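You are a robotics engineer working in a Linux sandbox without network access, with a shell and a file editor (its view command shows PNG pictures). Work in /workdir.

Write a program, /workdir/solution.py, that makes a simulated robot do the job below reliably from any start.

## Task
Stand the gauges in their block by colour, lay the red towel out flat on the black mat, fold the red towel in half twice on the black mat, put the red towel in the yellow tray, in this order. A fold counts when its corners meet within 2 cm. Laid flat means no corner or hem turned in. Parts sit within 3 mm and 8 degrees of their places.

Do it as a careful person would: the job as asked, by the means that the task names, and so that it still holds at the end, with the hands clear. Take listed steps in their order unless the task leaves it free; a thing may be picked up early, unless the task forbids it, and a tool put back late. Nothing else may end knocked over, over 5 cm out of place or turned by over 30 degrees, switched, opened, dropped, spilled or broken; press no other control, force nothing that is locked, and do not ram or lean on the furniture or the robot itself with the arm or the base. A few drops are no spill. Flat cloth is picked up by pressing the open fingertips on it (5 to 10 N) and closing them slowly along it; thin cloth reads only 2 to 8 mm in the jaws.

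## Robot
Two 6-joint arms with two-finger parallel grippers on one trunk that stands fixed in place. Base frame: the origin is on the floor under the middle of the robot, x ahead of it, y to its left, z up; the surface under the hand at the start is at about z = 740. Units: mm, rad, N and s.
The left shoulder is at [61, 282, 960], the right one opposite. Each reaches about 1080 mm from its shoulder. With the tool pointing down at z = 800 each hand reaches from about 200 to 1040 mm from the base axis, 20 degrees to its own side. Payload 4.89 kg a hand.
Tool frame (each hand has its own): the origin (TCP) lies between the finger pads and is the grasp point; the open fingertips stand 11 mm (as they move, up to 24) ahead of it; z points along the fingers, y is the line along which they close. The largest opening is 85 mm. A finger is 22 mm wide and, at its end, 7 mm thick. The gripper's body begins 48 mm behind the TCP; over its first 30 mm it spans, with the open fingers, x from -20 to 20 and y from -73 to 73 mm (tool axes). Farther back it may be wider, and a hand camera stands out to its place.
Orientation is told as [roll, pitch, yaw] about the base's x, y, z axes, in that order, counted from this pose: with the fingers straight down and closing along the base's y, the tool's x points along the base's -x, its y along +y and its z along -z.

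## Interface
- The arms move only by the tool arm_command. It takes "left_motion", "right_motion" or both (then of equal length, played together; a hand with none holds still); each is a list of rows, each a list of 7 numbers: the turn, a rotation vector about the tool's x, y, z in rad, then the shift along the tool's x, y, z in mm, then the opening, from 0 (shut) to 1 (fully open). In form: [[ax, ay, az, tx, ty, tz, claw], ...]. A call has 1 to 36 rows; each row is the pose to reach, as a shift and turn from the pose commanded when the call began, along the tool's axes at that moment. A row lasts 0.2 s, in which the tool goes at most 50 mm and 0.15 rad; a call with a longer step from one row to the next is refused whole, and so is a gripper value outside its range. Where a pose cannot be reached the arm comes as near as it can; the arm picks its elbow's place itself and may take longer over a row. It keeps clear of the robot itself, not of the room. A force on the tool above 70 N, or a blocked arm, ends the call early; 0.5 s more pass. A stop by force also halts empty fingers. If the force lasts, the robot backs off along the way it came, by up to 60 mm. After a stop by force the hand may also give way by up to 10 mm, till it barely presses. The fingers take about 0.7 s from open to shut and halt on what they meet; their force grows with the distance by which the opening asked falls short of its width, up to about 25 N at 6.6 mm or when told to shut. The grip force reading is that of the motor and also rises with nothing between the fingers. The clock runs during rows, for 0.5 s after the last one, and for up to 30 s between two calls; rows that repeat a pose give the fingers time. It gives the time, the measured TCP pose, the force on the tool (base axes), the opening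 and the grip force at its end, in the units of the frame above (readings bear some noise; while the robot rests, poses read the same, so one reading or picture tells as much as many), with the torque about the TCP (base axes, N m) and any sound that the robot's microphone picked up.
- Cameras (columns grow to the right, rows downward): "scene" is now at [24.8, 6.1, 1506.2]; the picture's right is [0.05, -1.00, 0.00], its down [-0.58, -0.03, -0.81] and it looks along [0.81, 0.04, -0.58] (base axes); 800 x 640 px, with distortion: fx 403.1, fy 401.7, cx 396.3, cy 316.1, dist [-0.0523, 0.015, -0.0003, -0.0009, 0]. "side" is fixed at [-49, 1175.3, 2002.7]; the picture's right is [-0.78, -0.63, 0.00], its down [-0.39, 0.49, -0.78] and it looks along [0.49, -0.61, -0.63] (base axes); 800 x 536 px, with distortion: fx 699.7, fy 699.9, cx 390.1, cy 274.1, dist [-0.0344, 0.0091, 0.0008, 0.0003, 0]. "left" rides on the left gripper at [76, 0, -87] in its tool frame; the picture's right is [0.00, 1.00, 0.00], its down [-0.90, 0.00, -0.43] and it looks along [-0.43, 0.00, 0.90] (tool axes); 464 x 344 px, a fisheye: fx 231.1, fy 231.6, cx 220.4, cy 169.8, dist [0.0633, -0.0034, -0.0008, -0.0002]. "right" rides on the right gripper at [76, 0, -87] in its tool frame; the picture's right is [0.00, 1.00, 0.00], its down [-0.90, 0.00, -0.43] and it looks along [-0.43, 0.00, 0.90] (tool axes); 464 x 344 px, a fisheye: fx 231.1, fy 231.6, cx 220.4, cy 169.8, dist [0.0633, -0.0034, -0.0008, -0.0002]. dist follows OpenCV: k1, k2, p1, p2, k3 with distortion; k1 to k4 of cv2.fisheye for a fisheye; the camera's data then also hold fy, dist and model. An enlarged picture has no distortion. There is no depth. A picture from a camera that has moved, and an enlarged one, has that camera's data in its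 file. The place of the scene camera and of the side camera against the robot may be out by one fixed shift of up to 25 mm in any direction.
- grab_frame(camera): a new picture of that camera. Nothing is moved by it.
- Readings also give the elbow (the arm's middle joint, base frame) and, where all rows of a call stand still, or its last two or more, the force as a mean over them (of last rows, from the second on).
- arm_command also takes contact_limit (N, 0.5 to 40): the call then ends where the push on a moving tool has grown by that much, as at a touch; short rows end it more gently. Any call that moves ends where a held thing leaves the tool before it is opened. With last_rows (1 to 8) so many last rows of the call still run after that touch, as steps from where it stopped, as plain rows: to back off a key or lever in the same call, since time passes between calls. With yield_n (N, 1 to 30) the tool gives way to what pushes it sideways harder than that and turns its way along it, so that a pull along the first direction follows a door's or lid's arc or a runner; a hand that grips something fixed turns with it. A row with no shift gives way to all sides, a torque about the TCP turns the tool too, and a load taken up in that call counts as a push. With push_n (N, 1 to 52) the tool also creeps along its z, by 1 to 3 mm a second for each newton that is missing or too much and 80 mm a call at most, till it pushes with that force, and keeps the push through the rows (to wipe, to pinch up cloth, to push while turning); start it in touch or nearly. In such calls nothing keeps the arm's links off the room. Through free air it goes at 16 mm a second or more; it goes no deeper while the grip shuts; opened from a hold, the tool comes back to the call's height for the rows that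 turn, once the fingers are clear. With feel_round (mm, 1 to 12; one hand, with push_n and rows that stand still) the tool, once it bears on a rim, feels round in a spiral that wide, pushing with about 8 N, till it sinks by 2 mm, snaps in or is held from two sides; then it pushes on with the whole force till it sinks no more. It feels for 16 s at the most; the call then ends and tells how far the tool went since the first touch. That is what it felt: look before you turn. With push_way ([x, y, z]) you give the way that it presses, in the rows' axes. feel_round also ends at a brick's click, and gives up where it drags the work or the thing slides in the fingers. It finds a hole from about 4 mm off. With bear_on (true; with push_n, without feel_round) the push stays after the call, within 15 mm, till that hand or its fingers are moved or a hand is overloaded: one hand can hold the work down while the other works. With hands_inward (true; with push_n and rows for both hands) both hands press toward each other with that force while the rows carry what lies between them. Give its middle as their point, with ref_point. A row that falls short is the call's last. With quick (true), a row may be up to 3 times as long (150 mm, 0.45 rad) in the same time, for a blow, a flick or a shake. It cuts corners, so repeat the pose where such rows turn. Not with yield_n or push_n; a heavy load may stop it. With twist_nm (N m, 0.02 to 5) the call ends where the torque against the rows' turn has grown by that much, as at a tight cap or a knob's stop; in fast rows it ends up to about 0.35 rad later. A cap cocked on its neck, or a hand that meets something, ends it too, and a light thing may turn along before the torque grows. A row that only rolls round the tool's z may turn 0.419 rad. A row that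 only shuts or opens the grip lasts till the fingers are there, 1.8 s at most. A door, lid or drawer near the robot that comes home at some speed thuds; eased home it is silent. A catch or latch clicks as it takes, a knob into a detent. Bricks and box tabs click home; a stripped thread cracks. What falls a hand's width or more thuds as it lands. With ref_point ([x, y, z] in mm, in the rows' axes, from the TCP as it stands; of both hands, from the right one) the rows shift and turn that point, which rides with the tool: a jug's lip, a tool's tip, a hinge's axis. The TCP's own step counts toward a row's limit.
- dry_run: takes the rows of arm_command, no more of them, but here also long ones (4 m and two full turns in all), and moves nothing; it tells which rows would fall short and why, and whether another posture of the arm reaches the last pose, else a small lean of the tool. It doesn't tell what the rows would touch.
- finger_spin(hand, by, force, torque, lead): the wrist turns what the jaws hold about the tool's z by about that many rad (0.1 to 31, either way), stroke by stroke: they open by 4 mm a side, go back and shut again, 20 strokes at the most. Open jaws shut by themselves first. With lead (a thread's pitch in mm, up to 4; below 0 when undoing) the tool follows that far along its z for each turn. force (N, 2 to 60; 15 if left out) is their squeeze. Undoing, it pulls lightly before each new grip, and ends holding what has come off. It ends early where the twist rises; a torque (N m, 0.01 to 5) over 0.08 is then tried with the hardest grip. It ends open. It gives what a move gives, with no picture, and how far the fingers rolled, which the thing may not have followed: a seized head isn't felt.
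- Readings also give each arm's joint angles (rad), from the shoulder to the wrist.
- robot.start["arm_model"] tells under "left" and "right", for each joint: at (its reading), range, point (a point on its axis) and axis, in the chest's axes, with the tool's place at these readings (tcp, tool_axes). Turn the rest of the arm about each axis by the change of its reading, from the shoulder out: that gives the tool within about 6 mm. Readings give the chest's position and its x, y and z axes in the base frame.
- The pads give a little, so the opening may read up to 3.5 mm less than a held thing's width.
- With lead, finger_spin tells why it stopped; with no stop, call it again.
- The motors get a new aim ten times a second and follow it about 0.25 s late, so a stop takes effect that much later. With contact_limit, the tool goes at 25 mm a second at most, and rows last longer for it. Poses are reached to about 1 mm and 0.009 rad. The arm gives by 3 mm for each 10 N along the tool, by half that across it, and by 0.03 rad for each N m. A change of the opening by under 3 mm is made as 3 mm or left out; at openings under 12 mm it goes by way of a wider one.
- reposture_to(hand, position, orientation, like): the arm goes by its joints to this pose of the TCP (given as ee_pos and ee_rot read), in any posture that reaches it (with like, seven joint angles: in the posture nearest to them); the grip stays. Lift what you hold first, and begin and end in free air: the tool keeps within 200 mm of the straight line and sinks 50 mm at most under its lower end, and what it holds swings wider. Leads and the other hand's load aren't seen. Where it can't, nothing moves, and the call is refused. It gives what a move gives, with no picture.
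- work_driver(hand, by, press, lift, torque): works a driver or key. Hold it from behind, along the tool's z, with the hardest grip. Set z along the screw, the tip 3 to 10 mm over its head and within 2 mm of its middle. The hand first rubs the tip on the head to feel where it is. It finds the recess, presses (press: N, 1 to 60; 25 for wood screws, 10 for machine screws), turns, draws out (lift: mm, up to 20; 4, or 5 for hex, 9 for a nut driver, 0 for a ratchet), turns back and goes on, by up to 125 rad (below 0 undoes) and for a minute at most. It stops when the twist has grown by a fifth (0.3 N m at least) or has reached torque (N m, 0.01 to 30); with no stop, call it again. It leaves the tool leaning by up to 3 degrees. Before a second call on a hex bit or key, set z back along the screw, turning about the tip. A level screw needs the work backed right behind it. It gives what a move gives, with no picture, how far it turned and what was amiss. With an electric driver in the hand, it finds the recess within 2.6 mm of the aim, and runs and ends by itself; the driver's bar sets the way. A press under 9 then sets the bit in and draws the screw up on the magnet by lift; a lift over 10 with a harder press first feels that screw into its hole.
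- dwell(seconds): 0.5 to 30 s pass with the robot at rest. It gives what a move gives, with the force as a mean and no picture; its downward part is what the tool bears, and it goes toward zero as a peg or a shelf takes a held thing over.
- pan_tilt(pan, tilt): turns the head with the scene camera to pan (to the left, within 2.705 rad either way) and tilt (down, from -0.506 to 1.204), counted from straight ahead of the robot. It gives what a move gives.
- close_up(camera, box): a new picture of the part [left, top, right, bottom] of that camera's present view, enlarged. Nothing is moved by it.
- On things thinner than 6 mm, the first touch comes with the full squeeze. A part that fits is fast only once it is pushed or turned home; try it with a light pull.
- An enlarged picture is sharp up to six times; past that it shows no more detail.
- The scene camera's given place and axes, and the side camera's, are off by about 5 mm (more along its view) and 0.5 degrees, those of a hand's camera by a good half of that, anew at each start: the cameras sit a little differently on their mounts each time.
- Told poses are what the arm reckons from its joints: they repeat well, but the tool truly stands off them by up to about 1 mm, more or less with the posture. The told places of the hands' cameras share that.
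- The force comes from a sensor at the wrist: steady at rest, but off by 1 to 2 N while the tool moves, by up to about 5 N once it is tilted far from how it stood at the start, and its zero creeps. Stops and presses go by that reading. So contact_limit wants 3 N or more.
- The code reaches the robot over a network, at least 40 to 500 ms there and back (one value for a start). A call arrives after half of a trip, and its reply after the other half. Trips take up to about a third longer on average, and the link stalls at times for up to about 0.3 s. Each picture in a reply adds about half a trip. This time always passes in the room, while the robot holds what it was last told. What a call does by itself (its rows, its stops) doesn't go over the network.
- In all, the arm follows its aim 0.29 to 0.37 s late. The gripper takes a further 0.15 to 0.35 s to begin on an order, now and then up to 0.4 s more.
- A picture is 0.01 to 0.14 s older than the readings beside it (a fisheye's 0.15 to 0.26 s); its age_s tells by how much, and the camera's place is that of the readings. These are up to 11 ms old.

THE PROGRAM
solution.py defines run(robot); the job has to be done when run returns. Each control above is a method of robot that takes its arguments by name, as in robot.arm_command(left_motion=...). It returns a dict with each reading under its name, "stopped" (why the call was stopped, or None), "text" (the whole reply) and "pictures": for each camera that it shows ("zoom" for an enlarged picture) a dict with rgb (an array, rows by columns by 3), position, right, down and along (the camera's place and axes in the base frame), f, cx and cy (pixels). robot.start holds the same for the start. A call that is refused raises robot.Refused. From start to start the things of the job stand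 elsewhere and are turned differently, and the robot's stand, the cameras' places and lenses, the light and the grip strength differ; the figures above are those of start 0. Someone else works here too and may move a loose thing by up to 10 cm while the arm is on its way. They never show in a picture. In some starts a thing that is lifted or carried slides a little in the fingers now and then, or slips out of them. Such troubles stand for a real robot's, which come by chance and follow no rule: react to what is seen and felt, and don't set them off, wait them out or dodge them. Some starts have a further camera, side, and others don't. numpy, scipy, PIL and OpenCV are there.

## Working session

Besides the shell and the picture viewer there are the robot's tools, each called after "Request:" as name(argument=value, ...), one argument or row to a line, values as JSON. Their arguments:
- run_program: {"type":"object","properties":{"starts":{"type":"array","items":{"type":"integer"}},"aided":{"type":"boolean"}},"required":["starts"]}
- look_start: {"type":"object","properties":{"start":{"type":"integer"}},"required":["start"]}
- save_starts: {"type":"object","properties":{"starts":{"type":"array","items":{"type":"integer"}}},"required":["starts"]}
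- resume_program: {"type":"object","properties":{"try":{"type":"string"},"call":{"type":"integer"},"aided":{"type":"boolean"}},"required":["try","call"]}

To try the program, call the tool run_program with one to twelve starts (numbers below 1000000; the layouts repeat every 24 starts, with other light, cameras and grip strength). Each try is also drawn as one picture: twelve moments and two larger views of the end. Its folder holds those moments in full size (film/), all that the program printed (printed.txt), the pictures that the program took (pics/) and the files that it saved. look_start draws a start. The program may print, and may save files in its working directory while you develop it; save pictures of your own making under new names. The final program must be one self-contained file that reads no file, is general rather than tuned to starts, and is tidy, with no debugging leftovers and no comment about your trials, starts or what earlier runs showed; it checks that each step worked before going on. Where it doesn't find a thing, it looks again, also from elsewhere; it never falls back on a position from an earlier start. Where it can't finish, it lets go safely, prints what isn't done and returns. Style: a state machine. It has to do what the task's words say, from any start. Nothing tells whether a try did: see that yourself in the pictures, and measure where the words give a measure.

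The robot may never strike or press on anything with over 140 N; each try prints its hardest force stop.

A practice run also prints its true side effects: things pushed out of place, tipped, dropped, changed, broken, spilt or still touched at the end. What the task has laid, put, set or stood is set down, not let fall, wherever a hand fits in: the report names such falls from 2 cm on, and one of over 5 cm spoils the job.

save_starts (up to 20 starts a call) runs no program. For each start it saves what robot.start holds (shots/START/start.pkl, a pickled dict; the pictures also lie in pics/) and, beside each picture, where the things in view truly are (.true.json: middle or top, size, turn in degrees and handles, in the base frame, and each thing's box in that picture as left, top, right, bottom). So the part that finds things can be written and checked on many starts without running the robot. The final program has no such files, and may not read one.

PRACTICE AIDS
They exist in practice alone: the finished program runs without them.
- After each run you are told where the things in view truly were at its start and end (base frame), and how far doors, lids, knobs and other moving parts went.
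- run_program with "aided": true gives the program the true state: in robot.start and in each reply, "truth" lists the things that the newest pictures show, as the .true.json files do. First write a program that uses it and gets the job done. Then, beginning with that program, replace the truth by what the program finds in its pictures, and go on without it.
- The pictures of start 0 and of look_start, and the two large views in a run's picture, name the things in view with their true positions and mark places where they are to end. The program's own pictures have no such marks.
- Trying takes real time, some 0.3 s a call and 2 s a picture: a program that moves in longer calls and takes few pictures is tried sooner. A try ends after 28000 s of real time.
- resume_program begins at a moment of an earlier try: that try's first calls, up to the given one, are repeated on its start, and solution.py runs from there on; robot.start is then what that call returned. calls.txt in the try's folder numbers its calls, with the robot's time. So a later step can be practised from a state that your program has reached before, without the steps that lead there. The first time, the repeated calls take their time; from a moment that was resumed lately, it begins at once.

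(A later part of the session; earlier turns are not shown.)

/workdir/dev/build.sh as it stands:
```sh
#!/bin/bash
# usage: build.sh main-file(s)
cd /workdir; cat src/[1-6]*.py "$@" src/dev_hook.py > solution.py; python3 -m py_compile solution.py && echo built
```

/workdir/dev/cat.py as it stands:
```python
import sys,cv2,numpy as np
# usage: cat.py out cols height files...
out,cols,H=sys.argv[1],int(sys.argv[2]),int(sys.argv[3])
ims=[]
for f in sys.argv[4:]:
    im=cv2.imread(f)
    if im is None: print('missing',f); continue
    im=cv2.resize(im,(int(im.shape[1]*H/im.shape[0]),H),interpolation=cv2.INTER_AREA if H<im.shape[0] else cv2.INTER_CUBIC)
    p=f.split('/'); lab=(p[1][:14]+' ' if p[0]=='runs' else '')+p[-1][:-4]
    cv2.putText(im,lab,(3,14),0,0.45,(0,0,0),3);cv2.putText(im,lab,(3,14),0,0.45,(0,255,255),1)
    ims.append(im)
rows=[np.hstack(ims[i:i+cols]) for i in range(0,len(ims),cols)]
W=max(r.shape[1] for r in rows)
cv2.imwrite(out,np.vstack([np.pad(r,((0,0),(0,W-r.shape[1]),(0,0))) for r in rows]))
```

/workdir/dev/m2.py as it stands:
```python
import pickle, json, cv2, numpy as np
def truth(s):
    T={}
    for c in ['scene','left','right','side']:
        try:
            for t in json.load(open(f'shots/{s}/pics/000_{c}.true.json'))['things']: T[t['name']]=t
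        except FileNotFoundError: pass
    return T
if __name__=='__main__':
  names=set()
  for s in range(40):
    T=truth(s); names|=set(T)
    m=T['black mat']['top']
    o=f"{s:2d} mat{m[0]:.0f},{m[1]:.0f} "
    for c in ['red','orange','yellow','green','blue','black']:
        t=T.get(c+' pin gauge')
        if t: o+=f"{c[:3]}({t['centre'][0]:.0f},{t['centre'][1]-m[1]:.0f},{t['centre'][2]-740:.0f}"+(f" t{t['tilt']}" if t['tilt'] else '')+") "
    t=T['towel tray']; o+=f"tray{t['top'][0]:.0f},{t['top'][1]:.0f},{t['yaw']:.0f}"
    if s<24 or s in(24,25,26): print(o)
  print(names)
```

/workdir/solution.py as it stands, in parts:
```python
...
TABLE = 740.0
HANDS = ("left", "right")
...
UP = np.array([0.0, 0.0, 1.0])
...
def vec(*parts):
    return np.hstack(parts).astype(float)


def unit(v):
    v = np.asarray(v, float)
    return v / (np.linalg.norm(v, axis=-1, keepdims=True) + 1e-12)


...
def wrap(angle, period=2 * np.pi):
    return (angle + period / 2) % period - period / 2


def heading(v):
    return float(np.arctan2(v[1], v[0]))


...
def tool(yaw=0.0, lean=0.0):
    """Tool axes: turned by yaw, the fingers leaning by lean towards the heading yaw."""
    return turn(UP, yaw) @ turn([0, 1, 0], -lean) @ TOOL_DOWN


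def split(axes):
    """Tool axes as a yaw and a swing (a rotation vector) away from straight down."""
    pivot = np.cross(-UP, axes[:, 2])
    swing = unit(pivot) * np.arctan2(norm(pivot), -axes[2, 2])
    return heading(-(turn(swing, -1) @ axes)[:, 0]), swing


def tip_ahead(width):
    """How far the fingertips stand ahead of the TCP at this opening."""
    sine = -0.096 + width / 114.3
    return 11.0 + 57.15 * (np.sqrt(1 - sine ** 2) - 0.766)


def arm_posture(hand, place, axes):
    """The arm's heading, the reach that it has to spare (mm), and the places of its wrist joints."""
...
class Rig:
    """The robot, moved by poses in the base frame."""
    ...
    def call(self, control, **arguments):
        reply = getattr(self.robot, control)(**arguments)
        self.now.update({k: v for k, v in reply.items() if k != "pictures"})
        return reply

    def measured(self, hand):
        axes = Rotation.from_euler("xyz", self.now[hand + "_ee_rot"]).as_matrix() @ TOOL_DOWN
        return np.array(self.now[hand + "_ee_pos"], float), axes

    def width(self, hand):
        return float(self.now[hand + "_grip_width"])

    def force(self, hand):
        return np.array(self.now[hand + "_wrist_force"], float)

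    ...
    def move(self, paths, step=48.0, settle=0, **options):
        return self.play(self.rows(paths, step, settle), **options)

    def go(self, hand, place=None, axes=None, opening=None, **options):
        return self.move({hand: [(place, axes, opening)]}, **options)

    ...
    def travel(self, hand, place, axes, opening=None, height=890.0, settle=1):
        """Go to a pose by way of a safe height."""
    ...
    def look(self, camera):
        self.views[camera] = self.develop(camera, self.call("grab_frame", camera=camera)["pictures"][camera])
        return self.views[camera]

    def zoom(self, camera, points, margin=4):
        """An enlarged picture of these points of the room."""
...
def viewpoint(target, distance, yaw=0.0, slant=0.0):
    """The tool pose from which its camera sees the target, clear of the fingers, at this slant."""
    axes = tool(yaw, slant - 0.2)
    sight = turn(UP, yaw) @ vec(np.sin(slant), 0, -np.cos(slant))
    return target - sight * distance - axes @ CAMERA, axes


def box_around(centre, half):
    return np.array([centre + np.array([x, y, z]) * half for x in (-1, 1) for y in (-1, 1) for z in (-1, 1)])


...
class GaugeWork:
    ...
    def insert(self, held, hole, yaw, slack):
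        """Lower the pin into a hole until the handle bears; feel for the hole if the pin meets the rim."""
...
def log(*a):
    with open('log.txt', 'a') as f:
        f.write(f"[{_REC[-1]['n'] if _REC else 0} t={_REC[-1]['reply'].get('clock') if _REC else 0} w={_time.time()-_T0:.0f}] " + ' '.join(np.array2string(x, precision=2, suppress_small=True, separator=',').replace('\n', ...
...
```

```bash
cd /workdir; cut -c1-230 runs/006_start0/log.txt
```

```text
[15 t=None w=39] block [920.39,370.49,768.47] 1.99 seat [ 0.41,-1.8 , 2.53, 0.09, 0.01,-0.1 ] 0.10
[19 t=None w=52] stand 0.7825228 [781.49,383.51,764.  ] -0.04 {0, 2, 3, 4, 5} None
[19 t=None w=52] survey red [689.31,373.55,750.  ] tilt 90.00 head -178.94 score 1.00 | true [ 0.31, 0.74,-1.  ] 90
[19 t=None w=52] survey orange [830.16,278.18,757.36] tilt 68.13 head 97.86 score 0.95 | true [  0.43,-18.01,  2.63] 90
[19 t=None w=52] survey yellow [699.4 ,322.88,780.  ] tilt 0.00 head 45.69 score 0.98 | true [-0.6 , 0.88, 0.  ] 0
[19 t=None w=53] survey green [690.99,480.63,780.  ] tilt 0.00 head -57.14 score 0.94 | true [-0.01, 0.63,-0.  ] 0
[19 t=None w=53] survey blue [637.3 ,313.51,780.  ] tilt 0.00 head 41.50 score 0.88 | true [ 0.3 , 0.51,-0.  ] 0
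[19 t=None w=53] survey black [809.17,382.69,784.  ] tilt 0.00 head 158.19 score 0.92 | true [ 0.17, 0.69,-0.  ] 0
[19 t=None w=53] choose orange raise 7.02
[23 t=None w=68] locate orange [831.64,278.22,750.  ] tilt 90.00 head -85.95 score 1.00 | true [-0.07, 1.19,-1.  ] 90
[25 t=None w=77] locate orange [831.86,278.26,750.  ] tilt 90.00 head -85.87 score 1.00 | true [ 0.15, 1.24,-1.  ] 90
[25 t=None w=77] pick orange raise [832.75,265.81,768.2 ] -85.95 40.00 36.00
[29 t=58.3 w=86] gripped 20.80 24.30 [-0.2,-2.6,-2.2] [-2.59,-0.55,22.17] [-0.76,-0.  ,-0.65]
[32 t=None w=102] stand hole [ 0.44,-0.08, 0.  ] truth | true [754.,384.,811.] 0
[35 t=71.7 w=110] enter 6.24 [-0.7,-0.3,-1. ] None
[36 t=74.0 w=115] down 20.64 [-0.5,-0.6, 0.9]
[38 t=77.8 w=119] placed [754.51,384.55,784.  ] tilt 0.00 head 0.00 score 0.00 | true [ 1.51,-0.45, 0.  ] 0
[38 t=77.8 w=119] choose yellow seat 22.43
[42 t=None w=132] locate yellow [699.54,323.13,780.  ] tilt 0.00 head -12.70 score 1.00 | true [-0.46, 1.13,-0.  ] 0
[42 t=None w=132] pick yellow seat [697.34,322.23,802.35] 22.39 9.74 40.00
[46 t=94.7 w=142] gripped 20.80 23.40 [ 0.1,-0.6, 0. ] [ 1.35,-0.6 ,22.1 ] [-0.17,-0.  ,-0.99]
[49 t=None w=152] ring [0.33,0.13,0.  ] truth | true [947.,320.,814.] 1
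[52 t=105.6 w=159] enter 6.07 [ 0. , 0. ,-0.6] None
[53 t=107.7 w=162] down 19.77 [-0.8,-0.4, 0.9]
[55 t=111.5 w=166] placed [947.82,320.67,788.47] tilt 0.00 head 0.00 score 0.00 | true [-0.18, 0.67,-0.53] 0
[55 t=111.5 w=166] choose orange seat 18.31
[59 t=None w=174] locate orange [753.45,386.02,784.  ] tilt 0.00 head -174.49 score 1.00 | true [0.45,1.02,0.  ] 0
[59 t=None w=174] pick orange seat [751.07,386.02,806.35] -0.00 9.74 40.00
[63 t=127.1 w=186] gripped 20.80 24.80 [-0.6, 0.1,-0.7] [ 1.22, 0.16,22.1 ] [-0.17,-0.01,-0.99]
[66 t=None w=196] ring [-0.22,-0.11, 0.  ] truth | true [947.,371.,814.] 0
[69 t=137.8 w=205] enter 5.77 [-0.1,-0.8, 0.1] None
[70 t=139.9 w=208] down 20.17 [-2.1,-0.5, 5.2]
[72 t=144.1 w=213] placed [947.17,370.44,788.47] tilt 0.00 head 0.00 score 0.00 | true [-0.83, 0.44,-0.53] 0
[72 t=144.1 w=213] choose black seat 18.31
[76 t=None w=221] locate black [809.06,382.66,784.  ] tilt 0.00 head -113.17 score 0.99 | true [0.06,0.66,0.  ] 0
[76 t=None w=221] pick black seat [806.7 ,382.9 ,806.35] -5.89 9.74 40.00
[80 t=159.7 w=233] gripped 20.80 24.50 [-0.8,-0.3, 0.6] [ 1.72, 0.03,22.44] [-0.17, 0.  ,-0.99]
[83 t=None w=243] ring None truth | true [893.,320.,816.] 0
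[85 t=168.4 w=249] enter 5.77 [-0.9,-0.1,-0.2] None
[86 t=170.8 w=253] down 20.57 [-0.6,-0.3, 0.9]
[88 t=174.4 w=258] placed [893.49,320.44,788.47] tilt 0.00 head 0.00 score 0.00 | true [ 0.49, 0.44,-0.53] 0
[88 t=174.4 w=258] choose blue seat 30.00
[92 t=None w=267] locate blue [637.21,314.08,780.  ] tilt 0.00 head -123.30 score 1.00 | true [ 0.21, 1.08,-0.  ] 0
[92 t=None w=267] pick blue seat [634.88,314.53,802.35] -11.02 9.74 40.00
[96 t=189.5 w=276] gripped 20.80 22.90 [ 0.1,-0.2, 1.1] [ 1.26,-0.37,22.51] [-0.17,-0.  ,-0.99]
[99 t=None w=287] ring [-0.04, 0.22, 0.  ] truth | true [893.,370.,815.] 1
[102 t=200.4 w=295] enter 6.17 [ 0.1,-0.5,-0.7] None
[103 t=202.7 w=299] down 19.97 [ 0.5,-0.3,-0.1]
[105 t=206.5 w=304] placed [893.35,370.66,788.47] tilt 0.00 head 0.00 score 0.00 | true [ 0.35, 0.66,-0.53] 0
[105 t=206.5 w=304] choose green seat 30.00
[109 t=None w=313] locate green [691.53,481.33,780.  ] tilt 0.00 head -67.32 score 1.00 | true [ 0.53, 1.33,-0.  ] 0
[109 t=None w=313] pick green seat [689.2 ,480.84,802.35] 11.69 9.74 40.00
[113 t=221.7 w=323] gripped 20.80 24.40 [-0.4,-0.3, 0.3] [ 1.82,-0.84,22.61] [-0.17, 0.  ,-0.99]
[116 t=None w=331] ring [0.02,0.05,0.  ] truth | true [894.,420.,814.] 0
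[119 t=232.4 w=337] enter 5.77 [ 0.6,-2.7, 0.6] None
[120 t=234.7 w=341] down 19.77 [ 0.8,-0.5, 0.7]
[122 t=238.5 w=346] placed [893.3 ,420.49,788.47] tilt 0.00 head 0.00 score 0.00 | true [ 0.3 , 0.49,-0.53] 0
[122 t=238.5 w=346] choose red raise 30.00
[126 t=None w=356] locate red [689.78,374.29,750.  ] tilt 90.00 head -178.86 score 1.00 | true [ 0.78, 1.49,-1.  ] 90
[128 t=None w=364] locate red [690.03,374.24,750.  ] tilt 90.00 head -178.71 score 1.00 | true [ 1.03, 1.47,-1.  ] 90
[128 t=None w=364] pick red raise [677.55,373.99,768.2 ] 1.14 40.00 36.00
[132 t=261.2 w=376] gripped 20.80 23.50 [-1.5,-1.1, 0.1] [ 3.35,-0.36,21.93] [ 0.76,-0.  ,-0.65]
[135 t=None w=390] stand hole None truth | true [753.,334.,811.] 0
[138 t=274.4 w=397] enter 6.42 [ 0.6,-1.4,-1.6] None
[139 t=276.6 w=400] down 19.92 [ 1.5,-1.6, 0.2]
[141 t=280.4 w=404] placed [752.58,334.59,784.  ] tilt 0.00 head 0.00 score 0.00 | true [-0.42, 1.59, 0.  ] 0
[141 t=280.4 w=405] choose red seat 18.31
[145 t=None w=414] locate red [753.5 ,334.53,784.  ] tilt 0.00 head -173.10 score 1.00 | true [0.5 ,1.53,0.  ] 0
[145 t=None w=414] pick red seat [751.12,334.53,806.35] -0.00 9.74 40.00
[149 t=297.0 w=424] gripped 20.80 24.30 [-0.7,-0.7,-0.4] [ 2.17,-0.03,22.87] [-0.17,-0.  ,-0.99]
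[152 t=None w=432] ring [ 0.18,-0.09, 0.  ] truth | true [948.,420.,815.] 0
[154 t=306.1 w=438] enter 5.87 [-0.4,-0.6,-0.6] None
[155 t=308.5 w=441] down 20.37 [-0.1,-0.8, 1.2]
[157 t=312.3 w=444] placed [947.46,420.46,788.47] tilt 0.00 head 0.00 score 0.00 | true [-0.54, 0.46,-0.53] 0
[161 t=None w=454] stand 0.82755256 [781.48,383.3 ,764.  ] -0.03 {0, 1, 2, 3, 4, 5} None
[161 t=None w=454] survey red [947.91,421.28,788.47] tilt 0.00 head -163.25 score 0.99 | true [-0.09, 1.28,-0.53] 0
[161 t=None w=455] survey orange [946.5 ,371.18,788.47] tilt 0.00 head -41.61 score 0.68 | true [-1.5 , 1.18,-0.53] 0
[161 t=None w=455] survey yellow [947.89,320.76,788.47] tilt 0.00 head 98.14 score 0.74 | true [-0.11, 0.76,-0.53] 0
[161 t=None w=455] survey green [895.29,420.27,788.47] tilt 0.00 head 171.09 score 0.49 | true [ 2.29, 0.27,-0.53] 0
[161 t=None w=455] survey blue [893.13,370.86,788.47] tilt 0.00 head 142.42 score 0.95 | true [ 0.13, 0.86,-0.53] 0
[161 t=None w=456] survey black [912.06,613.83,793.73] tilt 33.35 head 146.25 score 0.82 | true [ 23.63,290.77,  6.38] 0
```

```bash
cd /workdir; grep -E "RETRY|pick |stopped|felt|enter" runs/006_start16/log.txt | cut -c1-200; echo; grep -E "RETRY|pick black|choose black|stopped|felt|enter|stand " runs/006_start21/log.txt | cut -c1-200 | head -50
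```

```text
[25 t=None w=67] pick black raise [861.53,379.75,793.07] -1.91 0.64 36.00
[35 t=57.3 w=91] enter 3.54 [-1. , 0.7,-1.3] stopped in row 7 (left hand): the force 
[36 t=75.7 w=128] felt 21.34 [ -6.06, -2.35,-21.34] [ 4.6,-6.4, 7.8] ]|right_elbow: [16.1, -379.1, 1381.0]|left joints allow a turn about the tool's z of: [2.967, -2.967]|the left tool went since the 
[42 t=None w=142] pick yellow seat [729.4 ,266.77,802.35] -8.06 9.74 40.00
[52 t=102.6 w=167] enter 5.85 [-0.6,-0.3, 0.6] None
[59 t=None w=183] pick blue seat [734.3 ,515.35,802.35] 10.67 9.74 40.00
[69 t=131.0 w=207] enter 6.15 [-0.1,-0.8, 0.2] None
[76 t=None w=223] pick black seat [744.22,315.74,806.35] -0.00 9.74 40.00
[86 t=158.2 w=248] enter 6.35 [-0.7, 0.1, 0.4] None
[95 t=None w=275] pick red raise [661.57,299.27,768.2 ] -93.66 40.00 36.00
[105 t=198.2 w=305] enter 6.54 [-2.9, 0. , 0.3] None
[112 t=None w=323] pick red seat [749.32,317.45,806.35] -0.00 9.74 40.00
[121 t=225.3 w=347] enter 6.06 [-0.2,-0.1, 0.3] None
[130 t=None w=371] pick green shift [847.3 ,440.64,776.89] 9.54 0.00 27.00
[146 t=None w=424] pick green raise [653.2 ,330.23,768.2 ] -92.03 40.00 36.00
[155 t=299.5 w=449] enter 1.01 [-2. ,-0.2, 1.5] stopped in row 6 (left hand): the force 
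[156 t=305.8 w=461] felt 20.21 [ -2.31, -1.75,-20.21] [-2.2,-0.1, 0.8]  the first touch: [-2.4, -1.9, -19.5]|chest position: [-0.0, -0.0, 960.0]|chest axes: [[1.0, 0.0, 0.0001], [0.0, 1.0, 0.0], [-0.0
[162 t=None w=474] pick green seat [747.34,316.26,806.35] -0.00 9.74 40.00
[167 t=327.2 w=488] RETRY the gauge has slipped from the fingers
[175 t=None w=506] pick green seat [746.49,316.98,806.35] -0.72 9.74 40.00
[185 t=355.3 w=531] enter 5.55 [ 1.9, 1. ,-0.2] None
[195 t=None w=556] pick orange shift [838.87,318.04,761.91] -16.23 0.00 68.00
[198 t=379.2 w=560] stopped short 18.29 [0.4,0.5,1.6]
[199 t=380.4 w=562] RETRY the fingers met something on their way to the orange gauge
[209 t=None w=594] pick orange shift [839.71,317.88,761.91] 163.79 0.00 68.00
[212 t=408.9 w=598] stopped short 17.59 [ 0.8,-0.4,-1.3]
[213 t=410.2 w=600] RETRY the fingers met something on their way to the orange gauge
[221 t=None w=623] RETRY the black gauge is no longer where it was
[231 t=None w=654] pick orange shift [839.49,317.83,761.91] 163.69 0.00 74.00
[246 t=None w=700] pick orange raise [656.47,371.05,768.2 ] -89.68 40.00 36.00
[255 t=508.2 w=729] enter 5.53 [-1.9, 0.7, 0.6] None
[262 t=None w=744] pick orange seat [745.  ,315.32,806.35] -0.00 9.74 40.00
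[272 t=537.3 w=765] enter 6.15 [ 0. ,-0.3, 0.3] None

[19 t=None w=48] stand 0.75447905 [774.59,328.52,764.  ] 0.19 {2, 3, 4, 5} None
[19 t=None w=50] choose black raise 30.00
[23 t=None w=64] RETRY the black gauge is no longer where it was
[27 t=None w=74] stand 0.75398475 [774.49,328.63,764.  ] 0.19 {1, 2, 3, 4, 5} None
[27 t=None w=76] choose black raise 30.00
[31 t=None w=91] RETRY the black gauge is no longer where it was
[35 t=None w=100] stand 0.7556394 [774.46,328.66,764.  ] 0.19 {3, 4, 5} None
[35 t=None w=102] choose black raise 30.00
[39 t=None w=114] RETRY the black gauge is no longer where it was
[43 t=None w=125] stand 0.75528705 [774.48,328.45,764.  ] 0.19 {1, 2, 3, 4, 5} None
[43 t=None w=127] choose black raise 30.00
[47 t=None w=141] RETRY the black gauge is no longer where it was
[51 t=None w=151] stand 0.7552755 [774.52,328.61,764.  ] 0.19 {1, 2, 3, 4, 5} None
[65 t=120.4 w=187] enter 5.99 [-0.5,-1.3, 0. ] None
[82 t=150.9 w=230] enter 2.99 [-0.7,-0.5,-0.2] stopped in row 7 (left hand): the force 
[83 t=169.6 w=263] felt 21.69 [ -2.24, -1.89,-21.69] [8.5,9.3,8.2] t_elbow: [15.1, -378.8, 1381.2]|left joints allow a turn about the tool's z of: [2.967, -2.967]|the left tool went since the first to
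[99 t=198.4 w=306] enter 5.79 [ 0.6,-2. , 0.4] None
[116 t=229.2 w=350] enter 6.09 [-0.3,-0.7, 0.2] None
[132 t=None w=399] stand hole None truth | true [739.,373.,809.] 0
[135 t=270.0 w=407] enter 6.32 [0.8,4.3,0.9] None
[153 t=303.1 w=450] enter 6.29 [-0.2,-0.8, 0.7] None
[156 t=309.3 w=459] choose black raise 30.00
[160 t=None w=471] RETRY the black gauge is no longer where it was
[164 t=None w=481] stand 0.8333629 [774.46,328.68,764.  ] 0.19 {0, 1, 2, 3, 4, 5} None
[164 t=None w=484] choose black raise 30.00
[168 t=None w=497] RETRY the black gauge is no longer where it was
[172 t=None w=505] stand 0.8380991 [774.44,328.64,764.  ] 0.19 {0, 1, 2, 3, 4, 5} None
[172 t=None w=508] choose black raise 30.00
[176 t=None w=519] RETRY the black gauge is no longer where it was
[180 t=None w=528] stand 0.835565 [774.44,328.54,764.  ] 0.19 {0, 1, 3, 4, 5} None
[180 t=None w=531] choose black raise 30.00
[184 t=None w=543] RETRY the black gauge is no longer where it was
[188 t=None w=551] stand 0.83752036 [774.77,328.67,764.  ] 0.19 {0, 1, 2, 3, 4} None
[188 t=None w=555] choose black raise 30.00
[192 t=None w=566] RETRY the black gauge is no longer where it was
[196 t=None w=575] stand 0.83209646 [774.4 ,328.73,764.  ] 0.19 {0, 1, 2, 3, 4, 5} None
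[196 t=None w=578] choose black raise 30.00
[200 t=None w=592] RETRY the black gauge is no longer where it was
[204 t=None w=600] stand 0.8364966 [774.51,328.94,764.  ] 0.19 {0, 1, 2, 3, 4, 5} None
[208 t=None w=614] stand 0.83412206 [774.64,328.54,764.  ] 0.19 {0, 1, 3, 4, 5} None
```

```bash
cd /workdir; grep -h "survey black" runs/006_start*/log.txt | cut -c1-150 | sort | uniq | head -30; ls runs/006_start21/pics | grep png | head -14; grep -h "survey" runs/006_start4/log.txt runs/006_start1/log.txt | cut -c1-150
```

```text
[143 t=None w=395] survey black [912.45,709.67,796.39] tilt 33.88 head 146.11 score 0.78 | true [ 23.08,287.56,  9.09] 0
[159 t=None w=437] survey black [920.14,569.03,783.1 ] tilt 100.52 head 86.38 score 0.83 | true [ 26.51,289.22,  5.93] 0
[160 t=None w=454] survey black [914.89,564.06,789.96] tilt 85.60 head -91.21 score 0.76 | true [ 22.1 ,305.03, 10.19] 0
[161 t=None w=456] survey black [912.06,613.83,793.73] tilt 33.35 head 146.25 score 0.82 | true [ 23.63,290.77,  6.38] 0
[164 t=None w=484] survey black [913.38,562.64,795.66] tilt 34.15 head 144.68 score 0.82 | true [ 84.96,174.4 , 36.38] 90
[171 t=None w=499] survey black [892.01,318.83,787.45] tilt 0.00 head 160.67 score 0.69 | true [-1.99,-0.17,-1.55] 0
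[172 t=None w=508] survey black [913.15,563.14,794.99] tilt 32.64 head 148.80 score 0.78 | true [ 84.76,175.34, 35.57] 90
[180 t=None w=531] survey black [911.47,554.74,800.33] tilt 68.51 head -100.53 score 0.80 | true [ 80.17,178.89, 45.67] 90
[188 t=None w=554] survey black [913.66,563.47,794.43] tilt 32.01 head 150.43 score 0.81 | true [ 85.27,175.85, 34.95] 90
[19 t=None w=46] survey black [854.62,380.  ,772.23] tilt 29.75 head -2.88 score 0.90 | true [-0.33,-1.75,-3.46] 39
[19 t=None w=48] survey black [833.52,363.15,784.  ] tilt 0.00 head -60.45 score 0.92 | true [ 0.52,-1.85,-0.  ] 0
[19 t=None w=49] survey black [853.68,338.96,772.83] tilt 27.07 head 4.81 score 0.81 | true [-0.85,-1.42,-3.07] 39
[19 t=None w=50] survey black [915.56,562.87,794.08] tilt 30.39 head 157.75 score 0.81 | true [ 87.24,175.96, 34.45] 90
[19 t=None w=53] survey black [809.17,382.69,784.  ] tilt 0.00 head 158.19 score 0.92 | true [ 0.17, 0.69,-0.  ] 0
[19 t=None w=53] survey black [848.91,528.91,780.  ] tilt 0.00 head 177.45 score 0.85 | true [-2.09,-1.09,-0.  ] 0
[196 t=None w=578] survey black [913.58,562.81,796.21] tilt 90.48 head -87.17 score 0.81 | true [ 80.09,187.79, 45.3 ] 90
[203 t=None w=571] survey black [892.35,318.58,787.45] tilt 0.00 head 171.42 score 0.70 | true [-1.65,-0.42,-1.55] 0
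[204 t=None w=604] survey black [834.26,394.66,750.  ] tilt 90.00 head 76.25 score 0.59 | true [-1.12,-0.05,-1.  ] 90
[208 t=None w=618] survey black [833.29,396.11,756.01] tilt 57.91 head -111.29 score 0.58 | true [ 3.37,19.01,-0.3 ] 90
[217 t=None w=612] survey black [915.92,614.43,788.67] tilt 86.95 head -92.03 score 0.82 | true [ 22.28,305.41,  9.14] 0
[225 t=None w=633] survey black [892.88,318.65,787.45] tilt 0.00 head -172.92 score 0.66 | true [-1.12,-0.35,-1.55] 0
[27 t=None w=76] survey black [913.52,561.77,796.43] tilt 31.97 head 154.46 score 0.72 | true [ 85.3 ,174.49, 36.95] 90
[279 t=None w=781] survey black [919.68,620.42,780.69] tilt 85.35 head -93.02 score 0.81 | true [ 26.21,311.38,  0.88] 0
[35 t=None w=102] survey black [914.26,564.04,794.24] tilt 33.00 head 148.61 score 0.78 | true [ 85.91,176.2 , 34.85] 90
[43 t=None w=127] survey black [912.62,559.72,798.26] tilt 30.51 head 156.90 score 0.77 | true [ 84.29,172.73, 38.64] 90
[51 t=None w=152] survey black [915.86,565.43,793.2 ] tilt 90.26 head -90.15 score 0.83 | true [ 82.88,190.43, 42.24] 90
000_left.png
000_right.png
000_scene.png
000_side.png
003_scene.png
005_zoom.png
008_zoom.png
010_zoom.png
013_zoom.png
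015_zoom.png
018_zoom.png
020_zoom.png
023_zoom.png
026_zoom.png
[19 t=None w=46] survey red [705.09,301.03,750.  ] tilt 90.00 head 101.56 score 0.85 | true [-0.9 ,-1.77, 0.  ] 90
[19 t=None w=47] survey orange [814.25,248.47,780.  ] tilt 0.00 head 142.82 score 1.00 | true [-0.75,-1.53,-0.  ] 0
[19 t=None w=47] survey yellow [751.61,245.95,750.  ] tilt 90.00 head -99.05 score 0.96 | true [-1.81,-1.18, 0.  ] 90
[19 t=None w=47] survey green [839.53,412.84,784.  ] tilt 0.00 head -127.22 score 1.00 | true [-0.47,-1.16,-0.  ] 0
[19 t=None w=48] survey blue [644.33,267.86,780.  ] tilt 0.00 head 30.45 score 0.92 | true [-1.67,-0.14,-0.  ] 0
[19 t=None w=48] survey black [833.52,363.15,784.  ] tilt 0.00 head -60.45 score 0.92 | true [ 0.52,-1.85,-0.  ] 0
[160 t=None w=452] survey red [947.57,367.19,788.37] tilt 0.00 head -178.79 score 0.91 | true [ 0.57,-1.81,-0.63] 0
[160 t=None w=453] survey orange [948.86,317.14,796.6 ] tilt 30.16 head 173.83 score 0.64 | true [ 6.86,-2.4 , 8.96] 0
[160 t=None w=453] survey yellow [947.18,267.35,788.37] tilt 0.00 head 102.98 score 0.73 | true [-0.82,-2.65,-0.63] 0
[160 t=None w=453] survey green None
[160 t=None w=453] survey blue [892.88,317.4 ,788.37] tilt 0.00 head -164.65 score 0.87 | true [-0.12,-1.6 ,-0.63] 0
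[160 t=None w=454] survey black [914.89,564.06,789.96] tilt 85.60 head -91.21 score 0.76 | true [ 22.1 ,305.03, 10.19] 0
[164 t=None w=464] survey green [896.02,365.11,785.25] tilt 14.39 head 147.26 score 0.67 | true [ 5.12,-5.24,-3.44] 0
[19 t=None w=48] survey red [686.87,306.35,750.  ] tilt 90.00 head -32.88 score 1.00 | true [-0.53, 0.78, 0.  ] 90
[19 t=None w=48] survey orange [759.14,226.58,780.  ] tilt 0.00 head 103.34 score 1.00 | true [-0.86,-0.42, 0.  ] 0
[19 t=None w=48] survey yellow [678.31,235.43,780.  ] tilt 0.00 head 3.27 score 0.99 | true [-1.69, 0.43,-0.  ] 0
[19 t=None w=49] survey green [792.96,432.84,780.  ] tilt 0.00 head -147.27 score 1.00 | true [ 0.96,-0.16,-0.  ] 0
[19 t=None w=49] survey blue [802.48,469.84,780.  ] tilt 0.00 head -128.44 score 0.92 | true [ 0.48,-0.16,-0.  ] 0
[19 t=None w=49] survey black [853.68,338.96,772.83] tilt 27.07 head 4.81 score 0.81 | true [-0.85,-1.42,-3.07] 39
[159 t=None w=435] survey red [947.35,367.46,787.85] tilt 0.00 head 178.09 score 0.89 | true [ 0.35,-1.54,-1.15] 0
[159 t=None w=436] survey orange [946.67,317.68,800.4 ] tilt 31.75 head 174.39 score 0.66 | true [ 3.91,-2.84,12.89] 0
[159 t=None w=436] survey yellow [946.62,267.85,787.85] tilt 0.00 head 102.27 score 0.57 | true [-1.38,-2.15,-1.15] 0
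[159 t=None w=437] survey green [896.2 ,368.93,787.85] tilt 0.00 head 163.87 score 0.40 | true [ 3.2 ,-1.07,-1.15] 0
[159 t=None w=437] survey blue [892.7 ,317.63,787.85] tilt 0.00 head 178.62 score 0.84 | true [-0.3 ,-1.37,-1.15] 0
[159 t=None w=437] survey black [920.14,569.03,783.1 ] tilt 100.52 head 86.38 score 0.83 | true [ 26.51,289.22,  5.93] 0
```

```bash
cd /workdir; python3 dev/cat.py /tmp/a.png 3 464 runs/006_start21/pics/005_zoom.png runs/006_start21/pics/008_zoom.png $(ls runs/006_start4/pics/*zoom.png | tail -1); ls runs/006_start21/pics/*zoom.png | sed -n 7,8p; python3 dev/cat.py /tmp/b.png 3 464 $(ls runs/006_start21/pics/*zoom.png | sed -n 7,8p) $(ls runs/006_start0/pics/*zoom.png | tail -2|head -1)
```

```text
runs/006_start21/pics/020_zoom.png
runs/006_start21/pics/023_zoom.png
```

View /tmp/a.png

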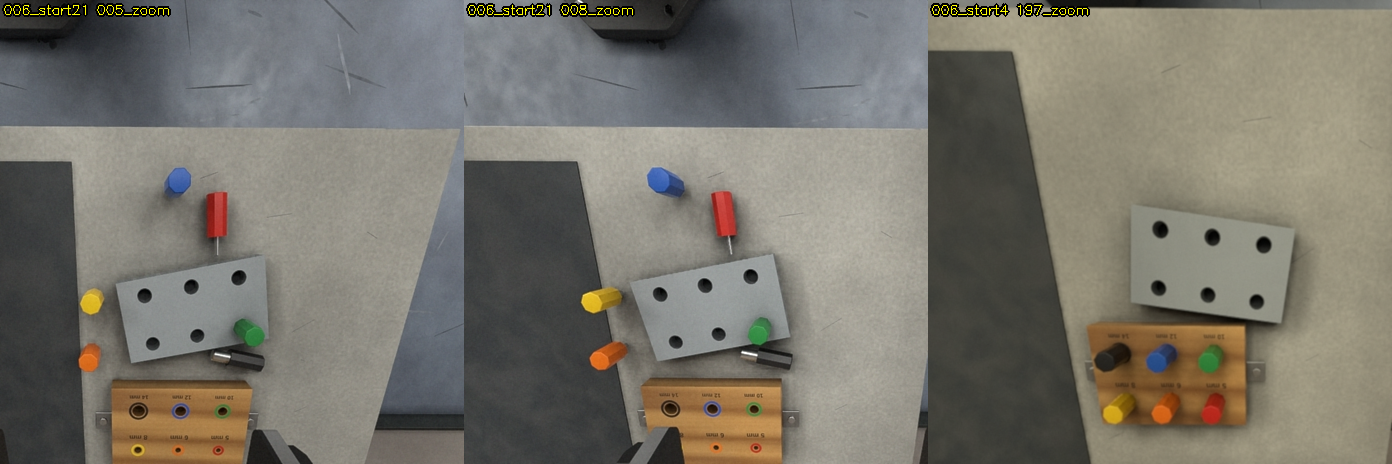

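```bash
cd /workdir; ls runs/004_start*/pics/*.png | grep -v 000_; python3 dev/cat.py /tmp/a.png 5 360 $(ls runs/004_start0/pics/*.png | grep -v 000_ | tail -5) $(ls runs/004_start12/pics/*.png | grep -v 000_| tail -5)
```

```text
runs/004_start0/pics/003_scene.png
runs/004_start0/pics/009_right.png
runs/004_start0/pics/012_zoom.png
runs/004_start0/pics/014_zoom.png
runs/004_start0/pics/017_zoom.png
runs/004_start0/pics/022_zoom.png
runs/004_start12/pics/003_scene.png
runs/004_start12/pics/009_right.png
runs/004_start12/pics/012_zoom.png
runs/004_start12/pics/014_zoom.png
runs/004_start12/pics/017_zoom.png
runs/004_start12/pics/022_zoom.png
runs/004_start2/pics/003_scene.png
runs/004_start2/pics/009_right.png
runs/004_start2/pics/012_zoom.png
runs/004_start2/pics/014_zoom.png
runs/004_start2/pics/017_zoom.png
runs/004_start2/pics/022_zoom.png
```

View /tmp/a.png

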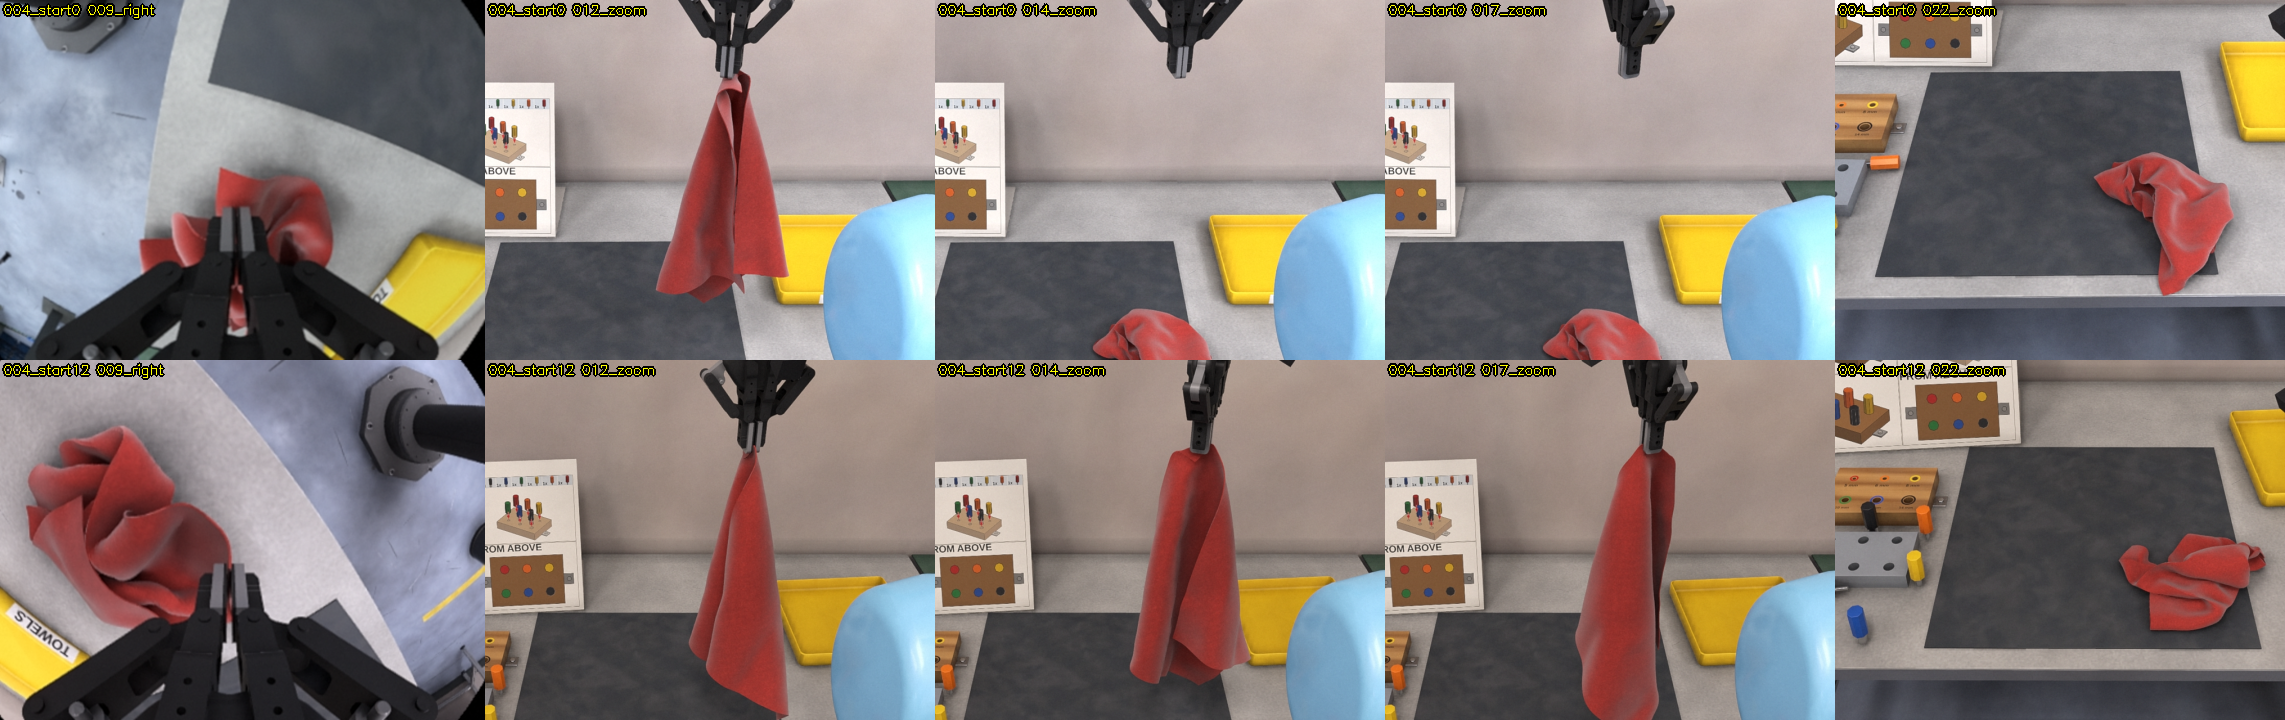

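```bash
cd /workdir
python3 - <<'E'
import sys; sys.path.insert(0,'dev')
from m2 import truth
import numpy as np
for s in range(24):
    T=truth(s); t=T['red towel']; print(s, T['black mat']['top'][1], t['centre'], t['size'], [[int(v) for v in c] for c in t['own_corners']])
E
cat > src/x4.py <<'E'
MAT=742.0
def corners(rig): return np.array(truth(rig,'red towel')['own_corners'],float)
def note(rig,tag):
    t=truth(rig,'red towel')
    log(tag,'L',rig.measured('left')[0].round(),rig.width('left'),rig.force('left'),'R',rig.measured('right')[0].round(),rig.width('right'),rig.force('right'),corners(rig).astype(int).tolist(),t['lies_open'],rig.now['stopped'] and rig.now['stopped'][:50])
def pose_for(hand,spot,line,extra=0.0):
    best=None
    for yaw in (heading(line)+np.pi/2,heading(line)-np.pi/2):
        for lean in (0,0.1,-0.1,0.2,-0.2,0.3,-0.3,0.4,-0.4,0.5,-0.5):
            axes=tool(wrap(yaw),lean); place=spot-axes[:,2]*24
            b,sp,_=arm_posture(hand,place,axes)
            c=abs(lean)*10+abs(wrap(yaw-b))*0.3+(100 if sp<10 else 0)
            if best is None or c<best[0]: best=(c,axes)
    return best[1]
def pinch(rig,hand,spot,axes,opening,force=7):
    place=spot-axes[:,2]*tip_ahead(opening)+UP*11*abs(axes[2,0])
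    rig.travel(hand,place+UP*12,axes,opening,height=850,settle=1)
    rig.go(hand,place-UP*6,step=5,contact_limit=3.5)
    p=rig.aim[hand][0]
    rig.move({hand:[(p,axes,opening)]*2+[(p,axes,opening*(1-i/8)) for i in range(1,9)]+[(p,axes,0)]*3},push_n=force,push_way=(axes.T@-UP).tolist())
    rig.aim[hand]=(rig.measured(hand)[0],axes)
    rig.go(hand,rig.aim[hand][0]+UP*15,step=10)
    note(rig,'pinched '+hand)
def shot(rig,my,hi=740):
    return rig.zoom('scene',np.array([[600,my-280,740],[600,my+280,740],[1080,my-280,hi],[1080,my+280,hi],[700,my,hi]]))
def run(robot):
    rig=Rig(robot)
    rig.move({'left':[(vec(480,620,1050),tool(),85)],'right':[(vec(480,-560,1050),tool(),85)]})
    rig.call('pan_tilt',pan=0.0,tilt=0.66); rig.look('scene')
    my=truth(rig,'black mat')['top'][1]; C=corners(rig); mid=np.array(truth(rig,'red towel')['centre'])
    key=int(C[3][0]+C[3][1])%3
    inset,opening=[(22,36),(12,40),(28,36)][key]; log('key',key)
    d=unit(vec((mid-C[3])[:2],0))
    spot=vec(C[3][:2],TABLE)+d*inset
    pinch(rig,'right',spot,pose_for('right',spot,d),opening)
    yaw=split(rig.aim['right'][1])[0]
    rig.move({'right':[(vec(spot[:2],1200),None,0),(vec(720,my+120,1200),tool(0,0.5),0)]},step=40,settle=3); note(rig,'hang')
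    shot(rig,my,1220)
    rig.move({'right':[(vec(730,my+20,1080),tool(0,0.3),0),(vec(750,my-130,920),tool(0,0),0),(vec(760,my-300,790),tool(),0)]},step=25,settle=2); note(rig,'laid')
    shot(rig,my)
    place,axes=viewpoint(vec(760,my-60,MAT),400,0,0.15)
    rig.travel('left',place+vec(0,120,0),axes,85); rig.zoom('left',box_around(vec(760,my-60,MAT),np.array([150,240,0])))
    C=corners(rig); hold=rig.measured('right')[0]
    axis=unit(vec((C[1]-hold)[:2],0)); n=np.cross(UP,axis)
    k=max((0,2),key=lambda i: abs((C[i]-hold)@n)+2*C[i][2]); log('take',k)
    d=unit(unit(vec((hold-C[k])[:2],0))+0.7*unit(vec((C[1]-C[k])[:2],0)))
    spot=vec(C[k][:2],MAT)+d*inset
    pinch(rig,'left',spot,pose_for('left',spot,d),opening)
    yl=split(rig.aim['left'][1])[0]
    rig.move({'left':[(vec(spot[:2],900),None,0),(vec(700,my+105,1090),tool(),0)],'right':[(vec(hold[:2]+[0,40],900),None,0),(vec(700,my-105,1090),tool(),0)]},step=35,settle=3); note(rig,'both up')
    shot(rig,my,1120)
    for g in range(112,150,4):
        rig.move({'left':[(vec(700,my+g,1090),tool(),0)],'right':[(vec(700,my-g,1090),tool(),0)]},step=4,settle=3); note(rig,f'gap {2*g}')
        if rig.force('right')[1]-rig.force('left')[1]>7: break
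    shot(rig,my,1120); g-=6
    def both(x,z,lean=0,w=0): return {'left':(vec(x,my+g,z),tool(0,lean),w),'right':(vec(x,my-g,z),tool(0,lean),w)}
    def path(*p): return {h:[q[h] for q in p] for h in HANDS}
    rig.move(path(both(600,1090),both(610,1040),both(720,950),both(850,840,0.3),both(925,785,0.45),both(930,767,0.45)),step=25,settle=2); note(rig,'lay')
    rig.move(path(*[both(930,767,0.45,w) for w in (10,20,30,40,40,40,40)],both(930,850,0.45,40)),step=15); note(rig,'released')
    rig.move({'left':[(vec(480,620,1050),tool(),85)],'right':[(vec(480,-560,1050),tool(),85)]})
    shot(rig,my); note(rig,'end')
E
dev/build.sh src/x4.py
```

```text
builtTraceback (most recent call last):
  File "<stdin>", line 5, in <module>
KeyError: 'size'
```

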